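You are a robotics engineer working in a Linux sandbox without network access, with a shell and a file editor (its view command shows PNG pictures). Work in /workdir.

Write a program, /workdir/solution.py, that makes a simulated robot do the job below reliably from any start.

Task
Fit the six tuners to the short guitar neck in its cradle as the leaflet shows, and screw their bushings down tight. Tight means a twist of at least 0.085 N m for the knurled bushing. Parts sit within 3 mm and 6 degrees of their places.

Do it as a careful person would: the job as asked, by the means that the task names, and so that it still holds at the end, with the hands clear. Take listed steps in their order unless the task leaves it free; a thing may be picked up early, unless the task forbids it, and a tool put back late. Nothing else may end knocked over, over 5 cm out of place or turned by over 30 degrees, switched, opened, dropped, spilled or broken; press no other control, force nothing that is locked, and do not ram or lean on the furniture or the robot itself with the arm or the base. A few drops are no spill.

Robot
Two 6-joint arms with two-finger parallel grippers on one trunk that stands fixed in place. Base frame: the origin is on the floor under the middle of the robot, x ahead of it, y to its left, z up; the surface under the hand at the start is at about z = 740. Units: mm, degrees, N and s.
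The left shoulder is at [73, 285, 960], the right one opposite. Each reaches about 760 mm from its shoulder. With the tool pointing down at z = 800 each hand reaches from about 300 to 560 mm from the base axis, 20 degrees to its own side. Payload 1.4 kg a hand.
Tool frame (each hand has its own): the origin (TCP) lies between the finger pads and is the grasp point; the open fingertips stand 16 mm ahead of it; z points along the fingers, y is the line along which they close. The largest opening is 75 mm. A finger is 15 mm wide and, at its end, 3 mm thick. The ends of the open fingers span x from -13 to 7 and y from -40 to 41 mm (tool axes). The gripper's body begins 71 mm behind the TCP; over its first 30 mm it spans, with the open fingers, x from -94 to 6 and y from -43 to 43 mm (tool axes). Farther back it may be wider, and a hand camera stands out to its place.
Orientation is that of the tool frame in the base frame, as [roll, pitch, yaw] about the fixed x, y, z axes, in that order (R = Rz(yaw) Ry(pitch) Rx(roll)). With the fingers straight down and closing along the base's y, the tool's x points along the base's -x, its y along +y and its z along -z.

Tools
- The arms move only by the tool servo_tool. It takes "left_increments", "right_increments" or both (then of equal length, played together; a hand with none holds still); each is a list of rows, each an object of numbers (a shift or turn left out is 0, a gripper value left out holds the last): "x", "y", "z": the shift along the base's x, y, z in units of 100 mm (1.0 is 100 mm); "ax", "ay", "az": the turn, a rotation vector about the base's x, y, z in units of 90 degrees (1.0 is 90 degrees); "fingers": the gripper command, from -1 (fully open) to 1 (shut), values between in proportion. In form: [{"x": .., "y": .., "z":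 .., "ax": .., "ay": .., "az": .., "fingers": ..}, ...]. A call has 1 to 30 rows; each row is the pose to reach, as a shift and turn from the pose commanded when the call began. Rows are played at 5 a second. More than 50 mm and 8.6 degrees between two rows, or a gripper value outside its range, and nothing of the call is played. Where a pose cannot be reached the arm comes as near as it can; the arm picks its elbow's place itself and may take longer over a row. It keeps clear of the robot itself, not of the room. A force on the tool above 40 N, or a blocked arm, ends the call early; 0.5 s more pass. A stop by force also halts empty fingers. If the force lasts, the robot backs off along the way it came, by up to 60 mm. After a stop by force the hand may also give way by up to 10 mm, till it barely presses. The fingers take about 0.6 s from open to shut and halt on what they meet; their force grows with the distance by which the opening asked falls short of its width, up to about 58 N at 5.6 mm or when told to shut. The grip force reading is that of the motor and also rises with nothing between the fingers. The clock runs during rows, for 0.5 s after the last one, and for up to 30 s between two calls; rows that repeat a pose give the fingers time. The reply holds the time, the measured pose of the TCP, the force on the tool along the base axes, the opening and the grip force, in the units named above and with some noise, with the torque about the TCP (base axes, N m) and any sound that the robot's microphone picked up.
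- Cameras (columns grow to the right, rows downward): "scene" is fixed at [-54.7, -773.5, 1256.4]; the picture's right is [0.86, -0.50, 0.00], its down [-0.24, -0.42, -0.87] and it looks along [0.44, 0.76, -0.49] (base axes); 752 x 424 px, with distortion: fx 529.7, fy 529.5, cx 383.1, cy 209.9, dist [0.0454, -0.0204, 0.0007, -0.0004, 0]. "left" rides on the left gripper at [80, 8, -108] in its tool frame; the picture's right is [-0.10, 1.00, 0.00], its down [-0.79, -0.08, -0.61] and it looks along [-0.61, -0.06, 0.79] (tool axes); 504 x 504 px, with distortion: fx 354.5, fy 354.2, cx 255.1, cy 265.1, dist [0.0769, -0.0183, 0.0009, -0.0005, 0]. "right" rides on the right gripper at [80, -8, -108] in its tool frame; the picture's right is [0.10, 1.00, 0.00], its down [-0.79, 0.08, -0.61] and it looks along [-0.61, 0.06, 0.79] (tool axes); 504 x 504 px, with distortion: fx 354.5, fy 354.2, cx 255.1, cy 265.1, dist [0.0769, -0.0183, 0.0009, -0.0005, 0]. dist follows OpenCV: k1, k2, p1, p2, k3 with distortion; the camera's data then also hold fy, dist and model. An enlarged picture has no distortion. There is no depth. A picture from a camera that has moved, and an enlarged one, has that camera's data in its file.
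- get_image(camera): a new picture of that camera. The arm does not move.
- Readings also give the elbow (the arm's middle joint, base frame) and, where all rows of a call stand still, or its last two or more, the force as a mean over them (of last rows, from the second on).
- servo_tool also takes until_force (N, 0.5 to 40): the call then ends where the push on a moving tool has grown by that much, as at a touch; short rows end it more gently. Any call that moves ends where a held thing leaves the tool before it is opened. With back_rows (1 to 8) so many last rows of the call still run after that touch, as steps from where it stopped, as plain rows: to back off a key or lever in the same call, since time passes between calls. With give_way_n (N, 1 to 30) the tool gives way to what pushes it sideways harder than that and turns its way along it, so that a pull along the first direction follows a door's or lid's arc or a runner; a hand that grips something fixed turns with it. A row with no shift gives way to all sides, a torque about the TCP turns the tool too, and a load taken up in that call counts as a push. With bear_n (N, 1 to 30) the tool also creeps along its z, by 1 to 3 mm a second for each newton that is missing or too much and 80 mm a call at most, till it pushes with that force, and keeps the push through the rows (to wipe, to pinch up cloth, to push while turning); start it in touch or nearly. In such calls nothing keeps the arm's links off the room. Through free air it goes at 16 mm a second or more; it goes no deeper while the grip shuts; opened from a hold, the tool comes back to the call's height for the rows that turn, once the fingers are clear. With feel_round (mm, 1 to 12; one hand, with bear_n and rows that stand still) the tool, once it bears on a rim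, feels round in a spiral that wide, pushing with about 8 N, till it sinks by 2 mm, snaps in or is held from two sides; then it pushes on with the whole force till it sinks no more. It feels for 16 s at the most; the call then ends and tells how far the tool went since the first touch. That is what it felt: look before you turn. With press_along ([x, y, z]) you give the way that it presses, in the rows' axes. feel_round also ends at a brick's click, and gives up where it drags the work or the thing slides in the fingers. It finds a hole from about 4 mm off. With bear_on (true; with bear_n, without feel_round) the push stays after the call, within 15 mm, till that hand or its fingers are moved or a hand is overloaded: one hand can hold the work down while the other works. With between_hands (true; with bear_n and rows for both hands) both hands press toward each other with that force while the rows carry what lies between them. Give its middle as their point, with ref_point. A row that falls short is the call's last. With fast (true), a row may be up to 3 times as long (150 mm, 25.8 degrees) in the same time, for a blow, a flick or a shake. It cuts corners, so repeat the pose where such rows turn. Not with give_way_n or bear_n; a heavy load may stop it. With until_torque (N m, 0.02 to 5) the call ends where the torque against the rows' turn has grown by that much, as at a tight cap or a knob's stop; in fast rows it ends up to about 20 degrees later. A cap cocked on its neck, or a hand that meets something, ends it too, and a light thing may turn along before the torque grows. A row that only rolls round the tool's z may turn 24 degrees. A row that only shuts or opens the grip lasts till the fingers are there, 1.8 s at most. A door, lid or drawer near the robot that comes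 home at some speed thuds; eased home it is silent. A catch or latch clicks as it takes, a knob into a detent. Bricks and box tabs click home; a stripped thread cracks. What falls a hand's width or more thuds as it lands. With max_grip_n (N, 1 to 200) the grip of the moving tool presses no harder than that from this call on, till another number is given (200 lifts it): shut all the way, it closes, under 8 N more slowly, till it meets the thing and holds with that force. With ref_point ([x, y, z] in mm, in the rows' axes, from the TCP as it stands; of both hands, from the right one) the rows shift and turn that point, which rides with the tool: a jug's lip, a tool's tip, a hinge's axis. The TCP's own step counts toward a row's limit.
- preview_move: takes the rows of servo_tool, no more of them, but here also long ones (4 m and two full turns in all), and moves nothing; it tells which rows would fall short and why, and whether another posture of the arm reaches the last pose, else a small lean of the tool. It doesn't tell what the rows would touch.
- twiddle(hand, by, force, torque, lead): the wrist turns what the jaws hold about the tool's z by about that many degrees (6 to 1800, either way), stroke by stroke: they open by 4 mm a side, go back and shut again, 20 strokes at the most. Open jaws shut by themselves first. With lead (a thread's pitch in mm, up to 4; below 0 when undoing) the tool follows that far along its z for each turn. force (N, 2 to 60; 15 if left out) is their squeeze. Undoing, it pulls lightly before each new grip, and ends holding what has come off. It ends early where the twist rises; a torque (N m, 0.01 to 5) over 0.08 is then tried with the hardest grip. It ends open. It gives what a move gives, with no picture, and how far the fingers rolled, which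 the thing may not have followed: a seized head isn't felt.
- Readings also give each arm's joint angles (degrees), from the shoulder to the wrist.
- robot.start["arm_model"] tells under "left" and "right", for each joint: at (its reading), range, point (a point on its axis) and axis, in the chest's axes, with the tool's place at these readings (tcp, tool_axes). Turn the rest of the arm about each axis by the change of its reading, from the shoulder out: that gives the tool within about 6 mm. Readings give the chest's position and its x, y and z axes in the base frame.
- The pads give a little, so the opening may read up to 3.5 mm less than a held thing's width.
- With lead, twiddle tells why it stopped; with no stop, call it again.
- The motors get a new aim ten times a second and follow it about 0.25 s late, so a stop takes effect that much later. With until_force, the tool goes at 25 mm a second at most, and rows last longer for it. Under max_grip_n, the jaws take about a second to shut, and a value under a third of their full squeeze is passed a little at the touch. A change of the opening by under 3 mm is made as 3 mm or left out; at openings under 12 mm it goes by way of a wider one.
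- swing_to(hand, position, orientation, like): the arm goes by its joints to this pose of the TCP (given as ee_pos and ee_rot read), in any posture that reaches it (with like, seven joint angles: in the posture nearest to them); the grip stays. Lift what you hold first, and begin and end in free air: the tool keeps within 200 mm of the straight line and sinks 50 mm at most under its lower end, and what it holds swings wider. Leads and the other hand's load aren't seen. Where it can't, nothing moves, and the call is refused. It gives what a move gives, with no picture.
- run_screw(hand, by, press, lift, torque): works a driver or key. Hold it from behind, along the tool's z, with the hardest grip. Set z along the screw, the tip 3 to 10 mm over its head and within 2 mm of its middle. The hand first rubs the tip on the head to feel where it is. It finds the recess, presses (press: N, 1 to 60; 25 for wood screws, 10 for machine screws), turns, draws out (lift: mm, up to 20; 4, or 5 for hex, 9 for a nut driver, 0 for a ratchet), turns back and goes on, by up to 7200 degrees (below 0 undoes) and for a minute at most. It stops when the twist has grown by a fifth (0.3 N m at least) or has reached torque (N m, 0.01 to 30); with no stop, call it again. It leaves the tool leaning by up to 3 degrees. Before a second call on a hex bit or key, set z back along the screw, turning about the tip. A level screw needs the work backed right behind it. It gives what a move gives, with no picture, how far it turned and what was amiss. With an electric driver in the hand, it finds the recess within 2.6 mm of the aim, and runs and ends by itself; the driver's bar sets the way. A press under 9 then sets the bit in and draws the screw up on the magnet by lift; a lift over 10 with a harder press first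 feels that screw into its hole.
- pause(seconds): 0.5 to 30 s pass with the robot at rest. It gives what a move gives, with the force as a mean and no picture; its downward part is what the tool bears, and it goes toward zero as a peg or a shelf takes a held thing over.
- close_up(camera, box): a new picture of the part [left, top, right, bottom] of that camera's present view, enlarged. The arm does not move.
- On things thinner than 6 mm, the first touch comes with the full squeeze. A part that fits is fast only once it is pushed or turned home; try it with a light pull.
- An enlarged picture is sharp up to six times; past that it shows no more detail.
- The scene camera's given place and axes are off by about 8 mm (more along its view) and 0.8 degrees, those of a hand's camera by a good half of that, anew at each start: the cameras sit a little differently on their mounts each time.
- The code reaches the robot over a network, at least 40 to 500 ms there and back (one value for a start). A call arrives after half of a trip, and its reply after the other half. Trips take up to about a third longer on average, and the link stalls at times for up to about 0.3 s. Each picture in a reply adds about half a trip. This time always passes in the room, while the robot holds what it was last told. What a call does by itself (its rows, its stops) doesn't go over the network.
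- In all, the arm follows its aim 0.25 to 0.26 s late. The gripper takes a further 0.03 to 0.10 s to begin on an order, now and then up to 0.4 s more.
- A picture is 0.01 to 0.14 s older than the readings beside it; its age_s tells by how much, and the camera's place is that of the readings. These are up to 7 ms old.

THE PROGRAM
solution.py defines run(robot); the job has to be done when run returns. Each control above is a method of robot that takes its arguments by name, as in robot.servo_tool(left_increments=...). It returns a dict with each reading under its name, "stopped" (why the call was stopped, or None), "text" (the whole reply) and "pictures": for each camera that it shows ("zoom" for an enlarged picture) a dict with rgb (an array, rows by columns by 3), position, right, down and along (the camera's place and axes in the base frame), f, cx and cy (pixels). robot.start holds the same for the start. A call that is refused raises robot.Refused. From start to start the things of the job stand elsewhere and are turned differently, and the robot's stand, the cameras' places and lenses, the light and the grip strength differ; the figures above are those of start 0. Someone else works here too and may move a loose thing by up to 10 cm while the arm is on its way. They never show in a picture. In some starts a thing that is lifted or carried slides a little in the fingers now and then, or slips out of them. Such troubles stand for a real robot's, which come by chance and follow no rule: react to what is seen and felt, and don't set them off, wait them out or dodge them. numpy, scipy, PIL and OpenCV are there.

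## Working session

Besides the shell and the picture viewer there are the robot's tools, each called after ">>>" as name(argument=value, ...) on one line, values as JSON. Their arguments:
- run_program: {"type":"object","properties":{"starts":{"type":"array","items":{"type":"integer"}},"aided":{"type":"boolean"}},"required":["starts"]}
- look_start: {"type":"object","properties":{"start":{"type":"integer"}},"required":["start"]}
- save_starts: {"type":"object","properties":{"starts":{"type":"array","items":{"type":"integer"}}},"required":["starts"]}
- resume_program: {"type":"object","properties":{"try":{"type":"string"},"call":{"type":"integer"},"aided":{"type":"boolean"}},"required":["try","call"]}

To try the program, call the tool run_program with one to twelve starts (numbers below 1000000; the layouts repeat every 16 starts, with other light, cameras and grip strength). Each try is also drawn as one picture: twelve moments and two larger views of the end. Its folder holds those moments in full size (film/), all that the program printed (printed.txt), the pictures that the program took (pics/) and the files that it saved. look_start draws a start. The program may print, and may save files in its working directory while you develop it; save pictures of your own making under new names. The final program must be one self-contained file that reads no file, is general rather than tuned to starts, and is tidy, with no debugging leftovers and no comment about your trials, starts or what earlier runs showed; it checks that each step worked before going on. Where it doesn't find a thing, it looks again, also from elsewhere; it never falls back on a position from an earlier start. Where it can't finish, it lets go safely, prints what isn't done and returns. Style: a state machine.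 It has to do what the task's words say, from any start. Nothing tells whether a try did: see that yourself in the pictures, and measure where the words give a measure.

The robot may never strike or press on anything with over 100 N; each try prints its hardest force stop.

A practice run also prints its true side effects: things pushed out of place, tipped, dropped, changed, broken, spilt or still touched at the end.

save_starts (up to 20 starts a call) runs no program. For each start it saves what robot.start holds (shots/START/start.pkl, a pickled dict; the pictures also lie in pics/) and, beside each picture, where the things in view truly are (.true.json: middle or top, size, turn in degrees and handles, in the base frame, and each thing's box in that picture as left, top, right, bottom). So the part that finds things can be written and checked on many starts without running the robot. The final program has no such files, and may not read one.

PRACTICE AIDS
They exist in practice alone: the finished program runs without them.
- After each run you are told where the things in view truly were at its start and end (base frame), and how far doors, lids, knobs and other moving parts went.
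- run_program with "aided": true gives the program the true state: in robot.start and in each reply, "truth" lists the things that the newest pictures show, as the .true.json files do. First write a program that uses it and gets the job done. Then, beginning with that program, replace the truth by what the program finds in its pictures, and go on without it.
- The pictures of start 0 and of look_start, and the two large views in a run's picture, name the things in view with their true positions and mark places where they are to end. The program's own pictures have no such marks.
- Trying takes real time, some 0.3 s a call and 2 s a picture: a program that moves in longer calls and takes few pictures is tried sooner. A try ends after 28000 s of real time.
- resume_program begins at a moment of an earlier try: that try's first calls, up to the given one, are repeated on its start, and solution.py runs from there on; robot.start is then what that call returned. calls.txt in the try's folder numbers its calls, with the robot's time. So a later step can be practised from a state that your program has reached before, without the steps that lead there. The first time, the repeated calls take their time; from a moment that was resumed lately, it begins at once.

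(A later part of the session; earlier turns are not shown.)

```bash
cd /workdir; wc -l src/*; cat src/6_finding.py
```

```text
   117 src/1_geometry.py
   139 src/2_arm.py
   251 src/3_vision.py
   176 src/4_models.py
    55 src/4b_kinds.py
   254 src/5_motion.py
   170 src/6_finding.py
   290 src/7_scene.py
   231 src/8_planning.py
   573 src/9_job.py
  2256 total
# ---------------------------------------------------------------- finding things

CELL = 4
CHART = np.stack(np.meshgrid(np.arange(100, 900, CELL), np.arange(-700, 700, CELL), indexing="ij"), -1)


def tint(view, mix):
    """A mix of each pixel's logarithmic colours, with the camera's own colour cast taken out."""
    here, usual = [np.log(cv2.blur(rgb, (3, 3)) + 8.0) @ mix for rgb in (view.rgb, view.arm.lens["rgb"])]
    return here - np.percentile(usual, 40)


def warmth(view):
    return tint(view, [1, 0, -1])


def blue(view):
    return warmth(view) < -0.22


def wooden(view):
    return warmth(view) > 0.25


def rosewood(view):
    return tint(view, [1, -2, 1]) > 0.065


def pale(view):
    return (view.image[..., 2] > 1.1 * np.median(np.r_[0, view.image[..., 2][view.open()]])) & (warmth(view) < 0.35)


def chart(views, z, feature):
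    """A level plane from above: 1 where the views show the feature, -1 where they don't, 0 where unseen."""
    total, count = np.zeros((2, *CHART.shape[:2]), np.float32)
    for view in views:
        pixels = view.project(np.dstack([CHART, np.full(CHART.shape[:2], z)])).astype(np.float32)
        layers = np.dstack([np.ones(view.rgb.shape[:2]), feature(view)]) * view.open()[..., None]
        seen, found = np.moveaxis(cv2.remap(np.float32(layers), pixels, None, cv2.INTER_LINEAR), -1, 0)
        total, count = total + 2 * found - seen, count + seen
    return total / np.maximum(count, 1)


def match(views, z, patches, yaws=range(0, 360, 3)):
    """The level pose at which patches, given as (feature, weight, low corner, high corner), suit the views best."""
    reach = int(max(length(box(low, high)).max() for _, _, low, high in patches) / CELL) + 1
    charts = {feature: chart(views, z, feature) for feature, *_ in patches}
    best = (-np.inf, None)
    for yaw in yaws:
        score = 0
        for feature, plane in charts.items():
            kernel = np.zeros((2 * reach + 1, 2 * reach + 1), np.float32)
            for _, weight, low, high in [patch for patch in patches if patch[0] is feature]:
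                corners = box(low, high)[[0, 1, 3, 2]] @ about(Z, yaw)[:2, :2].T / CELL + reach
                cv2.fillConvexPoly(kernel, np.int32(16 * corners[:, ::-1]), weight, shift=4)
            score = score + cv2.filter2D(plane, -1, kernel, borderType=cv2.BORDER_CONSTANT)
        if score.max() > best[0]:
            best = score.max(), pose([*CHART.reshape(-1, 2)[score.argmax()], z], about(Z, yaw))
    return best[1]


CRADLE_PATCHES = [(blue, -1, (-56, -76), (56, 76)), (blue, 2, (-41, -62), (41, 62))]


def find_cradle(view, spread):
    """Finds the cradle by its block; it reaches from there toward the robot's left."""
    rough = match([view], BLOCK_TOP - 4, CRADLE_PATCHES, range(-90, 90, 3))
    rough = search(CRADLE, spin(raised(rough, 4), range(-6, 7, 2)), [view], grid(12, 1.5), 1.5)[0]
    return fit(CRADLE, rough, [view], spread, (6, 4, 3, 2, 1.5, 1, 1, 0.5, 0.5))


NECK_PATCHES = [(rosewood, -0.5, (-45, 0), (45, 530)), (rosewood, 1, (-22, 84), (22, 512)),
                (wooden, -1, (-50, -92), (50, 60)), (wooden, 1, (-36, -76), (36, 70))]
BOARD_PATCHES = [(wooden, -1, (-145, -80), (145, 80)), (wooden, 1, (-125, -60), (125, 60))]
LEAFLET_PATCHES = [(pale, -1, (-30, -240), (20, 240)), (pale, 1, (0, -210), (30, 210))]
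LEVEL = (10, 10, 0.2, 0.05, 0.05, 3)


def find_large(shape, patches, z, views):
    """Finds the neck, the board or the leaflet."""
    rough = search(shape, spin(match(views, z, patches), np.arange(-2, 2.1, 0.5)), views, grid(10, 2), 2.5)[0]
    return fit(shape, rough, views, LEVEL, (6, 4, 4, 3, 3, 2))


def spots(view, least):
    """Pixels at which something small differs from all that lies round it, the palest first."""
    scale = max(view.scale(view.at_height(view.centre, TABLE)), 0.7)
    image = cv2.resize(view.image, None, fx=1 / scale, fy=1 / scale, interpolation=cv2.INTER_AREA)
    free = cv2.resize(np.float32(view.open(1.5)), image.shape[1::-1])
    rows, columns = free.shape
    padded = np.pad(image, ((21, 21), (21, 21), (0, 0)), constant_values=99)
    ring = [padded[i:i + rows, j:j + columns] for i, j in np.int32(lathe((20, 0), sides=32)[:, :2] + 21.5)]
    novelty = np.partition([length(image - other) for other in ring], 1, axis=0)[1]
    strength = cv2.GaussianBlur(np.minimum(novelty, 3) * free, (0, 0), 4)
    peaks = np.argwhere((strength > least) & (strength == cv2.dilate(strength, np.ones((13, 13)))))
    peaks = sorted(peaks, key=lambda peak: -(strength * image[..., 2])[tuple(peak)])
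    return [(peak[::-1] + 0.5) * scale - 0.5 for peak in peaks]


SURE = 0.84
TILTS = np.array([about(about(Z, yaw) @ X, lean) for lean in (11, 22) for yaw in range(0, 360, 30)])


def anchored(kind, points, rotations):
    return pose(points, rotations) @ pose(-kind.anchor)


def resting(kind, rotations, level):
    """Heights of the anchor, where the part lies on a level with the given rotations."""
    return level + ((kind.anchor - kind.shape.corners) @ rotations[:, 2].T).max(0)


def best_fit(shape, poses, view, reach, spread=(4, 4, 4, 5, 5, 5), tries=3):
    """The best fit that starts from one of the poses, shifted across the view."""
    starts = search(shape, poses, [view], grid(reach, 1, view.camera[:3, :2].T), 0.9)[:tries]
    return max([fit(shape, T, [view], spread, (2, 1.5, 1, 0.7, 0.5)) for T in starts], key=lambda found: found.support)


def crispness(T, view):
    """How crisp a ring the view shows where a bushing at pose T has the mouth of its bore; not a number if that is hidden."""
    index, pixels, normal, _ = view.edges(BORE, T)
    if len(index) < 8:
        return np.nan
    scale = view.scale(T[:3, 3])
    ring, across = pixels[:, None] + scale * grid(0.5, 0.1, np.eye(2)), max(0.2 * scale, 1) * normal[:, None]
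    return np.log(length(view.sample(ring + across) - view.sample(ring - across)) + 0.1).mean(0).max()


def upended(kind, T, view):
    """Whether a bushing that seems to have pose T is the other way up: seen end on, its outline doesn't tell."""
    end_on = abs(unit(view.eye - T[:3, 3]) @ T[:3, 2]) > 0.6
    return kind is BUSHINGS and end_on and crispness(T @ END_OVER_END, view) > crispness(T, view) + 0.35


def identify(kind, view, pixel, level):
    """The pose in which a part of this kind best explains the spot at a pixel."""

    def lying(rotations, level=level):
        points = np.array([view.at_height(pixel, z) for z in resting(kind, rotations, level)])
        return best_fit(kind.shape, anchored(kind, points, rotations), view, 7)

    fits = []
    for rotations in kind.rests:
        fits.append(lying(rotations))
        if len(fits) == 1 and 0.3 < fits[0].support < SURE:
            fits += [lying(TILTS @ fits[0].pose[:3, :3], z) for z in {level, TABLE}]
        found = max(fits, key=lambda found: found.support)
        if found.support > kind.proof + 0.1:
            break
    return lying((found.pose @ END_OVER_END)[None, :3, :3]) if upended(kind, found.pose, view) else found


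def sight_cradle(arm, cradle, first):
    """What a new picture of the block tells for calibration."""
    if first:
        view = arm.look()
        found = find_cradle(view, (15, 15, 15, 6, 6, 6))
    else:
        view = arm.look(cradle.position, 190)
        rough = search(CRADLE, [cradle.pose], [view], grid(21, 1.5), 1.5)[0]
        found = fit(CRADLE, rough, [view], (10, 10, 10, 4, 4, 4), (4, 3, 2, 1, 1, 0.5, 0.5))
    return [sighting(view, found, True)] if found.support > 0.4 else []


def sight_fingers(arm):
    view = arm.look(arm.tool()[:3, 3], max(arm.width + 40, 70))
    view.screens, shape = [], gripper(arm.width)
    rough = search(shape, [view.tool], [view], grid(9, 0.75, view.camera[:3, :2].T), 0.75)[0]
    found = fit(shape, rough, [view], (6, 6, 6, 1, 1, 1), (3, 2, 1, 1, 0.5, 0.5))
    return [sighting(view, found, False)] if found.support > 0.3 else []
```

```bash
cd /workdir; cat src/7_scene.py
```

```text
# ---------------------------------------------------------------- what is where

ON_TABLE = (3, 3, 0.05, 0.01, 0.01, 0.3)


def flat_on(T, z):
    return pose([*T[:2, 3], z], about(Z, bearing(T[:3, 0])))


class Part(Thing):
    """A tuner or a bushing; place is its index in PLACES once it is fitted."""

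    def __init__(self, kind, T):
        super().__init__(kind.shape, T)
        self.kind, self.place, self.mishaps = kind, None, 0
        self.turned, self.tight = 0, False

    @property
    def anchor(self):
        return apply(self.pose, self.kind.anchor)

    @property
    def middle(self):
        return apply(self.pose, (self.shape.corners.min(0) + self.shape.corners.max(0)) / 2)


class Scene:
    """What the cameras have shown so far."""

    def __init__(self):
        self.trunk, self.bounds = Thing(TRUNK, np.eye(4)), Thing(UNSEEN, np.eye(4))
        self.cradle = self.neck = self.board = self.leaflet = None
        self.parts, self.dismissed = [], []
        self.seen = np.zeros(CHART.shape[:2], bool)

    def things(self, *but):
        known = [self.trunk, self.cradle, self.neck, self.board, self.leaflet, *self.parts]
        return [thing for thing in known if thing is not None and thing not in but]

    def forget(self, thing):
        self.parts = [part for part in self.parts if part is not thing]
        if thing is self.neck:
            self.neck = None

    def relief(self, *but):
        return Relief([self.bounds, *self.things(self.trunk, *but)])

    def loose(self, kind=None):
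        return [part for part in self.parts if part.place is None and kind in (None, part.kind)]

    def fitted(self, kind):
        return {part.place: part for part in self.parts if part.place is not None and part.kind is kind}

    def strays(self):
        """The loose parts that lie on the block or on the headstock over it."""
        return [part for part in self.loose() if part.middle[2] > BLOCK_TOP and length(part.middle - self.cradle.position) < 90]

    def missing(self, kind):
        return len(PLACES) - len(self.loose(kind)) - len(self.fitted(kind))

    def pocket(self, place):
        """The pose of a tuner in its pocket."""
        return self.cradle.pose @ pose(PLACES[place] - POCKET_DEPTH * Z, about(Z, bearing(PLACES[place] * X)))

    def place_at(self, point):
        """The place that lies nearest to a point."""
        return int(length(apply(self.cradle.pose, PLACES) - point).argmin())

    def neck_error(self):
        """The shift and turn by which the neck lies off its seat."""
        return gap(NECK_SEAT, inv(self.cradle.pose) @ self.neck.pose)

    def onto(self, view, *subjects):
        """The view of the subjects, past everything else."""
        return view.past(self.things(self.board, *subjects))

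    def level(self, view, pixel):
        """The height of what a part lies on that shows at a pixel."""
        levels = np.arange(BLOCK_TOP + 40, TABLE - 0.1, -0.2)
        points = view.at_height(np.tile(pixel, (len(levels), 1)), levels[:, None] + 7)
        ground = Relief(self.things(self.trunk, self.leaflet, *self.parts)).under(points[:, None] + grid(4, 4)).min(1)
        return levels[np.argmax(ground >= levels - 0.1)]

    def track(self, thing, view, spread, reach=0, least=0.35):
        """Follows a thing to where the view shows it; tells whether it does."""
        view = self.onto(view, thing)
        found = (best_fit(thing.shape, [thing.pose], view, reach, spread) if reach
                 else fit(thing.shape, thing.pose, [view], spread, (4, 3, 2, 1, 0.7, 0.5)))
        if found.support > least:
            thing.pose = found.pose
        return found.support > least

    def in_sight(self, thing, view):
        """How many of a thing's edge samples lie in plain view."""
        return len(self.onto(view, thing).edges(thing.shape, thing.pose)[0])

    def examine(self, arm, point, level):
        """Enlarges a spot, and notes the part that it turns out to be."""
        view = self.onto(arm.look(point, 100))
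        for kind in (BUSHINGS, TUNERS):
            found = identify(kind, view, view.project(point), level)
            hidden = view.shows(apply(found.pose, kind.shape.corners)).mean() < 0.6
            if found.support > kind.proof + 0.22 * hidden:
                part, place = Part(kind, found.pose), self.place_at(found.pose[:3, 3])
                if kind is BUSHINGS and self.on_post(part, place):
                    part.place = place
                self.parts = [other for other in self.parts if length(other.anchor - part.anchor) > 11] + [part]
                return
        self.dismissed.append(point)

    def take_stock(self, arm, keen=False):
        """Brings the loose parts up to date with what the arm's camera shows; if keen, also on cradle and neck."""
        view = arm.look()
        for part in self.loose():
            if self.onto(view, part).shows(part.middle + grid(14, 7), 0).mean() > 0.9 or self.in_sight(part, view) > 100:
                if not self.track(part, view, (4, 4, 2, 0.3, 0.3, 2), 13, part.kind.proof - 0.15):
                    self.forget(part)
        for pixel in spots(self.onto(view, self.cradle, self.neck) if keen else self.onto(view), 1.3 if keen else 1.5):
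            level = self.level(view, pixel)
            point = view.at_height(pixel, level + 7)
            doubts = sum(length(point - other) < 9 for other in self.dismissed)
            plain = self.onto(view, self.cradle, self.neck).shows(point + grid(4, 4), 2).all()
            near = length(point - view.eye) < 450 and angle(view.eye - point, Z) < 62
            if plain and near and doubts < 2 and self.within(point):
                self.examine(arm, point, level)
        shown = chart([view.past(self.things(self.board, *self.parts))], TABLE + 7, lambda _: np.ones(view.size)) > 0.9
        near = length(CHART - view.eye[:2]) < 1.1 * (view.eye[2] - TABLE)
        self.seen |= near & (cv2.erode(np.uint8(shown), disc(2)) > 0)
        return view

    def within(self, points):
        local = (points[..., :2] - self.cradle.position[:2]) @ self.cradle.pose[:2, :2]
        return ((local > WORK_AREA[0]) & (local < WORK_AREA[1])).all(-1)

    def unseen(self, focus):
        """The middle of the patch that is most worth looking at near a focus, or None if all is seen."""
        ground = (self.relief().under(CHART, 10) < TABLE + 20) & (CHART[..., 0] > 150)
        share = cv2.GaussianBlur(np.float32(ground & self.within(CHART) & ~self.seen), (0, 0), 40 / CELL)
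        worth = np.where((share > 0.2) & ground & ~self.seen, share * np.exp(-length(CHART - focus[:2]) / 130), 0)
        if worth.max() > 0:
            point = CHART.reshape(-1, 2)[worth.argmax()]
            self.seen |= length(CHART - point) < 40
            return np.r_[point, TABLE]

    def sight(self, part, arm):
        """Measures a loose part from close by; tells whether it is there."""
        view = self.onto(arm.look(part.middle, 1.2 * np.ptp(part.shape.corners, axis=0).max() + 30), part)
        pixel = view.project(part.anchor)
        found = best_fit(part.shape, [part.pose], view, 5)
        mistaken = upended(part.kind, found.pose, view)
        if mistaken or found.support < SURE:
            anew = identify(part.kind, view, pixel, self.level(view, pixel))
            found = anew if mistaken or anew.support > max(found.support, part.kind.proof) else found
        if found.support > part.kind.proof - 0.1:
            part.pose = found.pose
        return found.support > part.kind.proof - 0.1

    # ---- the large things

    def find_large_things(self, views):
        views = [view.past([self.trunk, self.cradle]) for view in views]
        if self.neck is None:
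            fits = [find_large(NECK, NECK_PATCHES, z, views) for z in (TABLE + HEAD_THICKNESS, BLOCK_TOP + NECK_SEAT[2, 3])]
            found = max(fits, key=lambda found: found.support)
            askew = fit(NECK, found.pose, views, (9, 9, 9, 2, 5, 2), (9, 6, 4, 3, 2))
            found = askew if askew.support > found.support + 0.12 else found
            self.neck = Thing(NECK, found.pose) if found.support > 0.38 else None
        if self.board is None:
            found = find_large(BOARD, BOARD_PATCHES, TABLE + BOARD_THICKNESS, views)
            T = max(spin(found.pose, (0, 180)), key=lambda T: support(PEGS, T, views, grid(2, 0.5), 0.7).max())
            self.board = Thing(BOARD, T) if found.support > 0.45 else None
        if self.leaflet is None:
            found = find_large(LEAFLET, LEAFLET_PATCHES, TABLE, views)
            if found.support > 0.4:
                self.leaflet, self.bounds = Thing(LEAFLET, found.pose), Thing(NEIGHBOURS, self.cradle.pose)

    def track_large_things(self, view):
        """Follows the board and the loose neck; tells whether they are still there, and forgets them if not."""
        if self.board and self.in_sight(self.board, view) > 40 and not self.track(self.board, view, ON_TABLE, least=0.3):
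            self.board = None
            return False
        if not self.neck_over_block() and self.in_sight(self.neck, view) > 40 and not self.track(self.neck, view, ON_TABLE):
            self.neck = None
        return self.neck is not None

    def track_fretboard(self, view):
        """Follows the lying neck by its sides; tells whether these and its frets are about where they were."""
        if not self.track(self.neck, view, (6, 2, 1, 0.1, 0.3, 0.5)):
            return False
        along = [self.neck.pose[:3, 1]]
        shifts = grid(112, 8, along)
        scores = np.array([support(FRETS, T, [view], grid(4, 0.5, along), 0.6).max() for T in shifted(self.neck.pose, shifts)])
        return scores[length(shifts) < 36].max() > scores.max() - 0.2

    def track_neck(self, view):
        """Follows the neck while it is carried, and may have turned in the fingers."""
        if self.track(self.neck, view, (4, 4, 4, 1.5, 3, 1.5), least=0.6):
            return True
        middle = pose([0, NECK_MIDDLE, 0])
        tips = pose(rotation=turn(grid((8, 10), (2, 5), (X, Y))))
        view = self.onto(view, self.neck)
        rough = search(NECK, self.neck.pose @ middle @ tips @ inv(middle), [view], grid(16, 2), 2)[:3]
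        found = max([fit(NECK, T, [view], (6, 6, 6, 2, 4, 2), (5, 4, 3, 2, 1, 0.7, 0.5)) for T in rough],
                    key=lambda found: found.support)
        if found.support > 0.45:
            self.neck.pose = found.pose
        return found.support > 0.45

    def local(self, thing, view):
        """The move that takes the cradle or the neck from where it is noted to where this view shows it."""
        views = [self.onto(view, thing)]
        starts = thing.pose, search(thing.shape, [thing.pose], views, grid(6, 1), 0.7)[0]
        found = max([fit(thing.shape, T, views, (3, 3, 1, 0.3, 0.3, 0.5), (2, 1, 0.7, 0.5), thing.pose) for T in starts],
                    key=lambda found: found.support)
        if found.support < 0.2:
            raise Trouble("the cradle or the neck is not where it was")
        return found.pose @ inv(thing.pose)

    def neck_over_block(self):
        return self.neck is not None and length(self.neck_error()[:2]) < 70

    def neck_is_seated(self):
        """Whether the neck lies level, at the height at which it rests on the tuners and in the saddle."""
        _, _, height, pitch, roll, _ = np.abs(self.neck_error())
        return height < 2 and pitch < 0.6 and roll < 1.8

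    def track_cradle(self, view):
        """Follows the cradle, or the neck where that lies on it; tells whether the view shows it."""
        if self.neck.position[2] > BLOCK_TOP:
            if not self.track_neck(view):
                return False
            if self.fitted(BUSHINGS) or self.neck_is_seated():
                self.neck.pose = flat_on(self.neck.pose, BLOCK_TOP + NECK_SEAT[2, 3])
                self.track(self.neck, view, ON_TABLE)
            T = self.neck.pose @ inv(NECK_SEAT) if self.neck_is_seated() else self.cradle.pose
        else:
            view, spread = self.onto(view, self.cradle), (10, 10, 1, 0.3, 0.3, 3)
            fits = fit(CRADLE, self.cradle.pose, [view], spread, (3, 2, 1, 0.7, 0.5)), find_cradle(view, spread)
            found = max(fits, key=lambda found: found.support)
            if found.support < 0.33:
                return False
            T = found.pose
        if (strides(gap(self.cradle.pose, T)) > (2.5, 1)).any():
            self.cradle.pose = flat_on(T, BLOCK_TOP)
        return True

    # ---- fitted parts

    def goal(self, kind, place):
        """The pose at which a held part is let go into its place."""
        return raised(self.pocket(place), 4) if kind is TUNERS else self.neck.pose @ pose(PLACES[place] + 7 * Z)

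    def on_post(self, bushing, place):
        return tilt(bushing.pose) < 15 and length(apply(self.cradle.pose @ NECK_SEAT, PLACES[place]) - bushing.position) < 7

    def post_top(self, place, view):
        tuner = self.fitted(TUNERS)[place]
        move = self.local(self.neck, view)
        T = move @ self.neck.pose @ pose(PLACES[place] - (NECK_SEAT[2, 3] + POCKET_DEPTH) * Z)
        found = fit(POST, T, [self.onto(view, tuner)], (0.5, 0.5, 0.05, 0.01, 0.01, 0.01), (1, 0.7, 0.5, 0.4))
        return apply(found.pose if found.support > 0.4 else T, POST_TOP * Z)

    def check_tuner(self, part, view):
        """Tells whether a tuner sits in its pocket; if not, it counts as loose or as lost."""
        ground, tolerance = (self.neck, 3) if self.neck_over_block() else (self.cradle, 1.8)
        move, pocket = self.local(ground, view), self.pocket(part.place)
        part.pose = move @ pocket
        seen = self.track(part, view, (2, 2, 1, 3, 3, 3), 3, 0.4)
        error = gap(move @ pocket, part.pose)
        part.pose = inv(move) @ part.pose
        if seen and length(error[:3]) < tolerance and length(error[3:]) < 6.5:
            return True
        part.place = None
        if not seen:
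            self.forget(part)
        return False

    def check_bushing(self, part, view):
        """How high a bushing's head stands over the headstock; None if it isn't on its post, and then it counts as lost."""
        hole, fits = self.neck.pose @ pose(PLACES[part.place]), {}
        views = [self.onto(view, part, self.fitted(TUNERS).get(part.place))]
        for height in (1, 3, 5, 7):
            rough = search(mounted(height), [hole], views, grid(4, 0.5))[0]
            fits[height] = fit(mounted(height), rough, views, (2, 2, 0.2, 1, 1, 0.01), (0.7, 0.5, 0.4))
        height = max(fits, key=lambda height: fits[height].support)
        if fits[height].support < 0.68:
            self.forget(part)
            return None
        part.pose = raised(fits[height].pose, height - STEM)
        return height
```

```bash
cd /workdir; cat src/9_job.py | head -420
```

```text
# ---------------------------------------------------------------- the job

class State(Enum):
    """Each state is carried out by the Job's method of the same name, which returns the next one."""
    CALIBRATE = "calibrate"
    SURVEY = "survey"
    DECIDE = "decide"
    SEARCH = "search"
    FETCH = "fetch"
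    DRAW_NEAR = "draw_near"
    CARRY = "carry"
    SEAT_TUNER = "seat_tuner"
    LAY_NECK = "lay_neck"
    LIFT_NECK_OFF = "lift_neck_off"
    SET_BUSHING = "set_bushing"
    SCREW = "screw"
    INSPECT = "inspect"
    RECOVER = "recover"
    FINISH = "finish"


# A thing in the fingers; offset is its pose in the tool's frame.
Hold = namedtuple("Hold", "arm thing grip offset")

FIRST_LOOKS = [pose([320, y, 980], hand(yaw, 8)) for y, yaw in ((30, -15), (180, 0), (-60, -30))]
OVERVIEW = [(60, -190), (170, -60), (170, 100), (170, 280)]
TWIST, THREAD = 0.1, 6 * 360
MOST_TROUBLES, MOST_STEPS, MOST_SEARCHES, MOST_DRAWS = 25, 400, 3, 8


class Job:
    def __init__(self, robot):
        self.robot = robot
        self.arms = self.left, self.right = Arm("left", robot), Arm("right", robot)
        self.scene = Scene()
        self.out = set(self.arms)
        self.hold = self.route = self.place = self.goal = self.neck_home = None
        self.focus, self.searches, self.eyes = None, 0, []
        self.calibrated = self.neck_seated = self.inspected = False
        self.troubles = self.draws = 0

    def run(self, state=State.CALIBRATE):
        for _ in range(MOST_STEPS):
            if state is State.FINISH or self.troubles > MOST_TROUBLES:
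                break
            try:
                state = getattr(self, state.value)()
            except Exception as trouble:
                print(f"Trouble in {state.name}: {trouble}")
                self.troubles += 1
                state = State.RECOVER
        self.finish()

    # ---- getting about

    def obstacles(self):
        return self.scene.relief(*([self.hold.thing] if self.hold else []))

    def park(self, arm):
        side = np.sign(ARM_BASE[arm.side][1])
        arm.travel(pose([230, 495 * side, 990], hand(45 * side)), self.obstacles())
        self.out.discard(arm)

    def go(self, arm, T, opening=None, beside=None):
        """Brings a tool to a pose, with the other arm parked unless it is to stay beside."""
        for other in self.out - {arm, beside}:
            self.park(other)
        self.out.add(arm)
        arm.travel(T, self.obstacles(), opening)

    def face(self, point, distance, unlike=()):
        """Brings one of the cameras to where it sees a point; returns its arm, or None if neither can."""
        relief = self.obstacles()
        options = [(arm.vantage(point, distance, relief, unlike), arm) for arm in self.arms]
        (cost, T), arm = min(options, key=lambda option: option[0][0] + 1.5 * (option[1] not in self.out))
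        if cost < np.inf:
            self.go(arm, T, OPEN)
            return arm

    # ---- finding out what is where

    def calibrate(self):
        scene = self.scene
        for arm in self.arms:
            arm.errors[:] = 0
            arm.take_charge()
        for T in FIRST_LOOKS:
            self.go(self.left, T, OPEN)
            found = find_cradle(self.left.look(), (15, 15, 15, 6, 6, 6))
            if found.support > 0.4:
                break
        else:
            raise Trouble("the cradle is not to be seen")
        scene.cradle = Thing(CRADLE, flat_on(found.pose, BLOCK_TOP))
        scene.bounds = Thing(UNSURVEYED, scene.cradle.pose)
        sightings = []
        for arm in self.arms:
            for count, T in enumerate(calibration_tour(arm, scene.cradle.position, self.obstacles(), 12)):
                self.go(arm, T, {1: 45, 2: 16}.get(count, OPEN))
                sightings += sight_cradle(arm, scene.cradle, count == 0) + (sight_fingers(arm) if count < 3 else [])
                misfits = calibrate(sightings, scene.cradle) if sightings else []
            if sum(misfit < 8 for misfit, seen in zip(misfits, sightings) if seen.arm is arm) < 9:
                raise Trouble(f"the {arm.side} arm's pictures of the cradle don't agree")
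        self.calibrated, self.focus = True, scene.cradle.position + [60, -180, 0]
        return State.SURVEY

    def survey(self):
        scene, views = self.scene, []
        for _ in range(3):
            unlike = [view.eye for view in views]
            for x, y in OVERVIEW:
                arm = self.face(apply(scene.cradle.pose, [x, y, TABLE - BLOCK_TOP]), 400, unlike)
                views += [arm.look()] if arm else []
            scene.find_large_things(views)
            if scene.neck and scene.board and scene.leaflet:
                break
        if scene.neck is None:
            raise Trouble("the neck is not to be seen")
        if self.neck_home is None:
            self.neck_home = scene.neck.pose
        return State.DECIDE

    def decide(self):
        scene = self.scene
        if scene.neck is None:
            return State.SURVEY
        if len(scene.fitted(TUNERS)) < len(PLACES) and scene.neck_over_block():
            return State.FINISH if scene.fitted(BUSHINGS) else State.LIFT_NECK_OFF
        if max(scene.missing(TUNERS), scene.missing(BUSHINGS)) > 0 and self.searches < MOST_SEARCHES:
            return State.SEARCH
        if len(scene.fitted(TUNERS)) < len(PLACES):
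            return State.FETCH if scene.loose(TUNERS) and self.draws < MOST_DRAWS else State.FINISH
        if not self.neck_seated:
            return State.LAY_NECK if self.inspected else State.INSPECT
        if len(scene.fitted(BUSHINGS)) < len(PLACES) and scene.loose(BUSHINGS) and self.draws < MOST_DRAWS:
            return State.FETCH
        if not all(part.tight for part in scene.fitted(BUSHINGS).values()):
            return State.SCREW
        return State.FINISH if self.inspected else State.INSPECT

    def look_for(self, point, searches=0):
        """Starts a new search round a point."""
        self.focus, self.searches = point, searches
        self.scene.seen[:], self.scene.dismissed = False, []

    def search(self):
        point = self.scene.unseen(self.focus)
        if point is None:
            self.look_for(self.focus, self.searches + 1)
            return State.DECIDE
        unlike = [eye for eye, aim in self.eyes if length(aim - point) < 100] if self.searches else []
        arm = self.face(point, 320 - 40 * self.searches, unlike)
        if arm:
            keen = self.searches > 0 or self.troubles > 0 and length(point - self.focus) < 150
            self.eyes.append((self.scene.take_stock(arm, keen).eye, point))
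        return State.DECIDE

    # ---- taking and carrying

    def fetch(self):
        scene = self.scene
        kind = BUSHINGS if self.neck_seated else TUNERS
        goals = np.array([scene.goal(kind, place) for place in range(len(PLACES)) if place not in scene.fitted(kind)])
        self.route = Route(kind, goals, scene, self.arms)
        choice = self.route.easiest([part for part in scene.strays() if part.kind is kind] or scene.loose(kind))
        if choice.cost == np.inf:
            return State.DRAW_NEAR
        part = choice.thing
        for _ in range(4):
            self.go(choice.arm, backed(choice.tool, HOVER), choice.grip.opening)
            if not scene.track_large_things(scene.take_stock(choice.arm)):
                self.look_for(part.position)
                return State.SURVEY
            if part not in scene.parts or not scene.sight(part, choice.arm):
                scene.forget(part)
                self.look_for(part.position)
                return State.DECIDE
            earlier, choice = choice, self.route.pick(part, choice)
            if choice.cost > earlier.cost + RELAY:
                return State.DECIDE
            same = choice.arm is earlier.arm and choice.grip is earlier.grip
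            if same and (strides(gap(earlier.tool, choice.tool)) < (12, 12)).all():
                self.take(choice, 75)
                return State.CARRY
        raise Trouble(f"the {kind.name} looks different from every side")

    def draw_near(self):
        """Draws a part that the fingers can't get round over the table, with the flat of one of them."""
        scene = self.scene
        part = min(scene.loose(self.route.kind), key=lambda part: part.mishaps)
        part.mishaps, self.draws = part.mishaps + 1, self.draws + 1
        cost, _, arm, _, tool = drawing(part, self.arms, scene.relief(part))
        if cost == np.inf:
            raise Trouble(f"there is no way to take a {part.kind.name}")
        offset = tool[:3, 3] - part.middle
        self.go(arm, raised(tool, HOVER), SHUT.opening)
        if scene.sight(part, arm):
            arm.line(pose(part.middle + offset + 12 * Z, tool[:3, :3]), stride=10, hold=3)
            scene.track(part, arm.look(part.middle, 75), (3, 3, 1, 1, 1, 1))
            tool = pose(part.middle + offset, tool[:3, :3])
            arm.line(drawn(tool, 0), stride=3, hold=2, free=False)
            arm.line(drawn(tool, DRAW), stride=3, free=False)
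            arm.line(raised(drawn(tool, DRAW), HOVER), stride=8)
        scene.forget(part)
        self.look_for(arm.tool()[:3, 3])
        return State.DECIDE

    def take(self, choice, size):
        """From above a thing: goes down with an eye on it, grips and lifts."""
        _, thing, arm, grip_, tool = choice
        grasp = inv(thing.pose) @ tool

        def aim():
            self.scene.track(thing, arm.look(apply(thing.pose @ grasp, TIP * Z), size), (3, 3, 1, 1, 1, 1))
            return thing.pose @ grasp

        arm.line(backed(tool, LAST_LOOK), hold=2)
        tool = aim()
        arm.line(backed(tool, 6), stride=8, hold=2)
        arm.creep(tool, gain=0.3, hold=2)
        tool = aim()
        if length(gap(arm.tool(), tool)[:3]) > 1.5 and arm.tool()[2, 3] < tool[2, 3] + 5:
            arm.creep(tool, hold=2)
        if arm.tool()[2, 3] > tool[2, 3] + 3:
            raise Trouble("the fingers met something on their way down")
        arm.grip(0)
        if abs(arm.width - grip_.width) > 2 + grip_.width / 10:
            raise Trouble(f"the jaws closed on {arm.width:.0f} mm instead of {grip_.width}")
        offset = inv(arm.tool()) @ thing.pose
        centring = (inv(grasp) - offset)[1, 3] * Y
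        self.hold = Hold(arm, thing, grip_, shifted(offset, centring / 2))
        arm.load = apply(self.hold.offset, thing.shape.corners)
        arm.line(raised(tool, 10), stride=5, hold=0)
        arm.line(raised(tool, LIFT) if thing is self.scene.neck else raised(backed(tool, HOVER, 0), 10), hold=2)

    def study_hold(self, view, depth=0.3):
        """Measures how the part lies in the fingers; depth is how unsure its distance from the camera is."""
        arm, part, _, offset = self.hold
        part.pose = view.tool @ offset
        view = self.scene.onto(view, part)
        sight = unit(part.middle - view.eye)
        axes = np.transpose([np.cross(view.tool[:3, 1], sight), view.tool[:3, 1], sight])
        found = fit(part.shape, part.pose, [view], (2, 1, depth, 2, 5, 2), (2, 1.5, 1, 0.7, 0.5), axes=axes)
        if found.support < part.kind.proof or length(gap(part.pose, found.pose)[:3]) > 2.5:
            turns = [about(Y, np.arange(-42, 43, 6)), about(unit(np.cross(offset[:3, 2], Y)), np.arange(-70, 71, 14))]
            centre = pose(TIP * Z / 2)
            turned = best_fit(part.shape, view.tool @ centre @ pose(rotation=np.vstack(turns)) @ inv(centre) @ offset, view, 8)
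            found = turned if turned.support > found.support + 0.1 else found
        if found.support < part.kind.proof - 0.15:
            raise Trouble(f"the {part.kind.name} is not to be made out in the fingers")
        part.pose = found.pose @ END_OVER_END if upended(part.kind, found.pose, view) else found.pose
        if part.kind is BUSHINGS:
            part.pose = spin(part.pose, bearing(view.tool[:3, 1] @ part.pose[:3, :3]) - 90)
        self.hold = self.hold._replace(offset=inv(view.tool) @ part.pose)
        arm.load = apply(self.hold.offset, part.shape.corners)

    def carry(self):
        arm, part, _, offset = self.hold
        part.pose = arm.tool() @ offset
        self.study_hold(arm.look(part.middle, 70), 3)
        T = self.route.destination(self.hold)
        fitting = T[2, 3] > BLOCK_TOP - POCKET_DEPTH
        self.go(arm, raised(T, 35 if fitting else HOVER) @ inv(self.hold.offset))
        if fitting:
            self.place, self.goal = self.scene.place_at(T[:3, 3]), T
            return State.SET_BUSHING if part.kind is BUSHINGS else State.SEAT_TUNER
        part.pose = arm.tool() @ self.hold.offset
        self.study_hold(arm.look(part.middle, 70))
        self.lay_down(T)
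        if not self.scene.sight(part, arm):
            self.scene.forget(part)
            self.look_for(part.position)
        return State.DECIDE

    def lay_down(self, T):
        arm, tool = self.hold.arm, T @ inv(self.hold.offset)
        arm.line(raised(tool, 8), stride=12)
        arm.creep(raised(tool, -0.5), hold=2)
        self.let_go()

    def let_go(self):
        """Opens the fingers and draws them clear."""
        arm, thing, grip_, offset = self.hold
        tool = arm.tool()
        thing.pose, self.hold, arm.load = tool @ offset, None, np.zeros((0, 3))
        arm.grip(grip_.opening)
        arm.line(backed(tool, 12), stride=6, hold=0)
        arm.line(backed(tool, 45), hold=2)

    # ---- fitting

    def enter(self, find_mouth, overtravel):
        """Brings the held part into an opening; returns its pose at the opening's mouth.

        find_mouth gives that pose from a view, and the view's size; where the part lands on the rim,
        the touch tells how far it is from the camera, and the next try goes a little to one side."""
        arm, part, _, planned = self.hold
        felt = planned

        def aim():
            self.hold, part.pose = self.hold._replace(offset=felt), arm.tool() @ felt
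            view = arm.look((part.middle + self.goal[:3, 3]) / 2, 125 if part.kind is TUNERS else 100)
            self.study_hold(view)
            if (strides(gap(planned, self.hold.offset)) > (5, 8)).any():
                raise Trouble(f"the {part.kind.name} has slid in the fingers")
            return find_mouth(view), view.eye

        mouth, eye = aim()
        arm.line(raised(mouth, 13) @ inv(self.hold.offset), hold=2)
        for aside in (0, 0, 0, 0.7, -0.7, 0, 1.3, -1.3, 0, 0.7, -0.7, 2, -2):
            mouth, eye = aim()
            arm.line(raised(mouth, 5) @ inv(self.hold.offset), stride=4, hold=2)
            mouth, eye = aim()
            mouth = shifted(mouth, aside * unit((mouth[:3, 3] - eye) * [1, 1, 0]))
            arm.creep(raised(mouth, 2) @ inv(self.hold.offset))
            unloaded = arm.force[2]
            if all(self.sink(mouth, depth, unloaded) for depth in overtravel):
                return mouth
            mouth, eye = aim()
            sight = unit(part.position - eye)
            correction = np.clip((mouth[2, 3] - part.position[2]) / sight[2], -1.5, 1.5) * sight
            felt = shifted(felt, correction @ arm.tool()[:3, :3])
            arm.line(raised(mouth, 13) @ inv(self.hold.offset), stride=8)
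        raise Trouble(f"the {part.kind.name} won't go into its place")

    def sink(self, mouth, depth, unloaded):
        """Lowers the held part to a depth under the mouth; tells whether it went there freely."""
        arm, tool = self.hold.arm, raised(mouth, -depth) @ inv(self.hold.offset)
        arm.creep(tool, hold=2)
        return (arm.tool()[2, 3] - tool[2, 3]) / 2 + (arm.force[2] - unloaded) / 8 < 1.7

    def seat_tuner(self):
        scene, (arm, part, _, _) = self.scene, self.hold
        pocket = scene.pocket(self.place)
        mouth = self.enter(lambda view: scene.local(scene.cradle, view) @ raised(pocket, POCKET_DEPTH), [4.5])
        depth = min(POCKET_DEPTH, apply(inv(self.hold.offset), TIP * Z)[2])
        arm.creep(shifted(mouth, -0.8 * mouth[:3, 0] - depth * Z) @ inv(self.hold.offset), gain=0)
        self.let_go()
        part.place, self.inspected = self.place, False
        if not scene.check_tuner(part, arm.look(part.middle, 130)):
            part.mishaps += 1
            self.look_for(part.position)
        return State.DECIDE

    def set_bushing(self):
        scene, (arm, part, _, _) = self.scene, self.hold
        self.enter(lambda view: pose(scene.post_top(self.place, view), self.goal[:3, :3]), [3.5, 7.5])
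        self.let_go()
        part.place, self.inspected = self.place, False
        if scene.check_bushing(part, arm.look(part.middle, 100)) is None:
            self.look_for(part.position)
        return State.DECIDE

    def take_neck(self, goal, beside=None):
        scene, arm = self.scene, self.left
        for _ in range(3):
            choice = neck_choice(arm, scene, goal)
            if choice.cost == np.inf:
                raise Trouble("there is no way to take the neck")
            self.go(arm, backed(choice.tool, HOVER + 10), choice.grip.opening, beside)
            grasp = inv(scene.neck.pose) @ choice.tool
            if not scene.track_fretboard(arm.look()):
                scene.neck = None
                raise Trouble("the neck is no longer where it was")
            if length(gap(choice.tool, scene.neck.pose @ grasp)[:3]) < 6:
                return self.take(choice._replace(tool=scene.neck.pose @ grasp), 200)
        raise Trouble("the neck keeps shifting")

    def lay_neck(self):
        """The left hand lowers the neck over the posts, led by the right hand's camera."""
        scene, arm, watcher = self.scene, self.left, self.right
        seat = scene.cradle.pose @ NECK_SEAT
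        reserved = [Thing(NECK, raised(T, LIFT)) for T in (scene.neck.pose, seat)] + [Thing(NECK_HAND, seat)]
        cost, T = watcher.vantage(seat[:3, 3], 200, Relief([scene.bounds, *scene.things(scene.trunk), *reserved]))
        if cost == np.inf:
            raise Trouble("the right camera can't watch the posts")
        self.go(watcher, T, OPEN)
        seat = scene.local(scene.cradle, watcher.look(scene.cradle.position, 190)) @ seat
        self.inspected = False
        self.take_neck(seat, watcher)
        arm.line(raised(seat, 42) @ inv(self.hold.offset), stride=15, hold=3)

        def miss(height, gain):
            scene.neck.pose = arm.tool() @ self.hold.offset
            view = watcher.look(apply(scene.neck.pose, [0, 30, 0]), 250)
            if not scene.track_neck(view):
                raise Trouble("the neck is not to be seen over the block")
            step = gap(arm.tool() @ self.hold.offset, scene.neck.pose)
            self.hold = self.hold._replace(offset=inv(arm.tool()) @ nudged(arm.tool() @ self.hold.offset, gain * step))
            return gap(scene.neck.pose, raised(seat, height))

        for _ in range(5):
            for height, tolerance in ((38, 3), (32, 1.2)):
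                for count in range(6):
                    error = miss(height, 0.6 if count else 1)
                    if length(error[:2]) < tolerance and abs(error[2]) < 2 and length(error[3:]) < 0.6:
                        break
                    arm.creep(raised(seat, height) @ inv(self.hold.offset), hold=2)
            arm.creep(raised(seat, 21) @ inv(self.hold.offset), hold=2)
            if miss(21, 0)[2] > -4.5:
                break
            arm.line(raised(seat, 42) @ inv(self.hold.offset), stride=6, hold=2)
        else:
            raise Trouble("the neck won't go over the posts")
        for height in (10, 3, -1.5):
            arm.creep(raised(seat, height) @ inv(self.hold.offset), hold=2)
            miss(height, 0)
        self.let_go()
        scene.neck.pose, self.neck_seated = seat, True
        return State.INSPECT

    def lift_neck_off(self):
        self.take_neck(self.neck_home)
        self.neck_seated = self.inspected = False
        self.left.line(raised(self.neck_home, LIFT) @ inv(self.hold.offset), stride=15)
        self.lay_down(self.neck_home)
        return State.INSPECT

    def screw(self):
        scene = self.scene
```

```bash
cd /workdir; cat src/9_job.py | tail -n +421
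```

```text
        part = min((part for part in scene.fitted(BUSHINGS).values() if not part.tight), key=lambda part: part.mishaps)
        part.mishaps, self.inspected = part.mishaps + 1, False
        foot = apply(scene.neck.pose, PLACES[part.place] + 3.5 * Z)
        arm, tools = strokes(self.arms, foot, scene.relief(part))
        middle = tools[len(tools) // 2]
        self.go(arm, raised(middle, 45), BUSHINGS.grips[0].opening)
        arm.line(raised(middle, 20), hold=2)
        if scene.check_bushing(part, arm.look(part.middle, 100)) is None:
            self.look_for(foot)
            raise Trouble("a bushing is no longer on its post")
        error = (part.position - foot) * [1, 1, 0]
        arm.line(shifted(middle, error), stride=8)
        self.tighten(part, arm, arm.joints(shifted(tools, error)))
        arm.line(raised(arm.tool(), 12), stride=6, hold=0)
        arm.line(raised(arm.tool(), 20), hold=2)
        height = scene.check_bushing(part, arm.look(part.middle, 100))
        part.tight = height is not None and (height < 4 or part.turned > 0.85 * THREAD)
        if not part.tight:
            raise Trouble("a bushing did not come all the way down")
        return State.DECIDE

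    def tighten(self, part, arm, path):
        """Turns a bushing stroke by stroke, slower toward the end, till it has also resisted two fresh, slow tries."""
        grip_, resisted = BUSHINGS.grips[0], 0

        def reached():
            return np.abs(path[:, 5] - arm.q[5]).argmin()

        for _ in range(int(1.5 * THREAD / STROKE_STEP / len(path)) + 12):
            start = min(reached(), len(path) - 7) if resisted else 0
            arm.follow([*path[reached():start:-4], path[start]], fast=True)
            arm.grip(0)
            if abs(arm.width - grip_.width) > 2.5:
                raise Trouble("the jaws missed the bushing's head")
            if resisted:
                free = arm.follow(np.linspace(path[start], path[start + 6], 16)[1:], free=False, until_torque=1.2 * TWIST)
            elif part.turned + STROKE_STEP * len(path) < 0.92 * THREAD:
                free = arm.follow(path[:0:-4][::-1], free=False, until_torque=TWIST, fast=True)
            else:
                free = arm.follow(path[1:], free=False, until_torque=TWIST)
            part.turned += STROKE_STEP * (reached() - start)
            resisted = 0 if free else resisted + 1
            arm.grip(grip_.opening)
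            if resisted > 2:
                return
        raise Trouble("a bushing turns on and on without drawing tight")

    # ---- checking and clearing up

    def inspect(self):
        """Looks over cradle, neck and fitted parts, and believes only what it sees."""
        scene, eyes = self.scene, []
        for distance, size in ((210, 220), (260, 300), (330, 500)):
            arm = self.face(scene.cradle.position + 20 * Z, distance, eyes)
            if arm:
                view = arm.look(scene.cradle.position + 15 * Z, size)
                eyes.append(view.eye)
                if scene.track_cradle(view):
                    break
        else:
            scene.neck = None
            raise Trouble("the cradle or the neck on it is not to be made out")
        bushings, laid = scene.fitted(BUSHINGS), self.neck_seated
        self.neck_seated = scene.neck_is_seated()
        if laid and not self.neck_seated:
            raise Trouble("the neck does not lie in its seat")
        for place, tuner in scene.fitted(TUNERS).items():
            if not bushings and not scene.check_tuner(tuner, view):
                self.look_for(tuner.position)
        for bushing in bushings.values():
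            if not bushing.tight and scene.check_bushing(bushing, view) is None:
                self.look_for(bushing.position)
        self.inspected = True
        return State.DECIDE

    def recover(self):
        """Gives a part that is still held a second chance; else empties the hands and takes a fresh look."""
        if self.holding() and isinstance(self.hold.thing, Part) and self.hold.thing.mishaps < 2:
            self.hold.thing.mishaps += 1
            self.rise(self.hold.arm)
            return State.CARRY
        self.empty_hands()
        if not self.calibrated:
            return State.CALIBRATE
        return State.INSPECT if self.scene.neck else State.SURVEY

    def holding(self):
        return self.hold is not None and self.hold.arm.width > 0.6 * self.hold.grip.width

    def rise(self, arm):
        tool = arm.tool()
        tools = [backed(tool, height, 0) for height in np.arange(5, np.clip(BLOCK_TOP + 100 - tool[2, 3], 0, 70), 5)]
        arm.line(([tool] + [T for T in tools if arm.margin(T) > -2])[-1], stride=8, hold=2)

    def empty_hands(self):
        if self.hold:
            arm, thing = self.hold.arm, self.hold.thing
            try:
                if self.holding():
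                    self.put_away()
            except Trouble as trouble:
                print(f"Letting go where the hand is: {trouble}")
                self.set_down()
            self.hold, arm.load = None, np.zeros((0, 3))
            self.scene.forget(thing)
            self.look_for(arm.tool()[:3, 3])
        for arm in self.out:
            if arm.width < 50:
                arm.grip(arm.width + 12)
            self.rise(arm)

    def put_away(self):
        """Lays what is held on a free part of the table."""
        arm, thing, grip_, offset = self.hold
        self.rise(arm)
        if thing is self.scene.neck:
            arm.line(raised(self.neck_home, LIFT + 10) @ inv(offset), stride=15)
            return self.lay_down(self.neck_home)
        rotation = arm.tool()[:3, :3]
        height = 1.5 - (arm.body() @ rotation[2]).min()
        tools = pose(clearings(self.scene, [arm])[:, None] + height * Z, about(Z, np.arange(0, 360, 15)) @ rotation)
        cost, tool = cheapest(arm, raised(tools, 3), np.zeros(tools.shape[:2]), grip_, self.obstacles())
        if cost == np.inf:
            raise Trouble("there is no free place within reach")
        self.go(arm, raised(tool, HOVER))
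        self.lay_down(raised(tool, -3) @ offset)

    def set_down(self):
        """Lowers the hand till it touches, and opens it."""
        arm, tool = self.hold.arm, self.hold.arm.tool()
        try:
            arm.line(raised(tool, TABLE - apply(tool, arm.body())[:, 2].min()), stride=5, until_force=7)
        except Trouble as trouble:
            print(f"Touched down: {trouble}")
        self.let_go()

    def finish(self):
        try:
            self.empty_hands()
            for arm in list(self.out):
                self.park(arm)
        except (Trouble, self.robot.Refused) as trouble:
            print(f"The hands could not be parked: {trouble}")
        bushings = self.scene.fitted(BUSHINGS).values()
        left_over = {"tuners not in their pockets": len(PLACES) - len(self.scene.fitted(TUNERS)),
                     "neck not in its seat": int(not self.neck_seated),
                     "bushings not screwed tight": len(PLACES) - sum(part.tight for part in bushings)}
        undone = [f"{count} {what}" for what, count in left_over.items() if count]
        print("Not done: " + ", ".join(undone) if undone else "All six tuners are fitted and their bushings are tight.")


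def run(robot):
    Job(robot).run()
```

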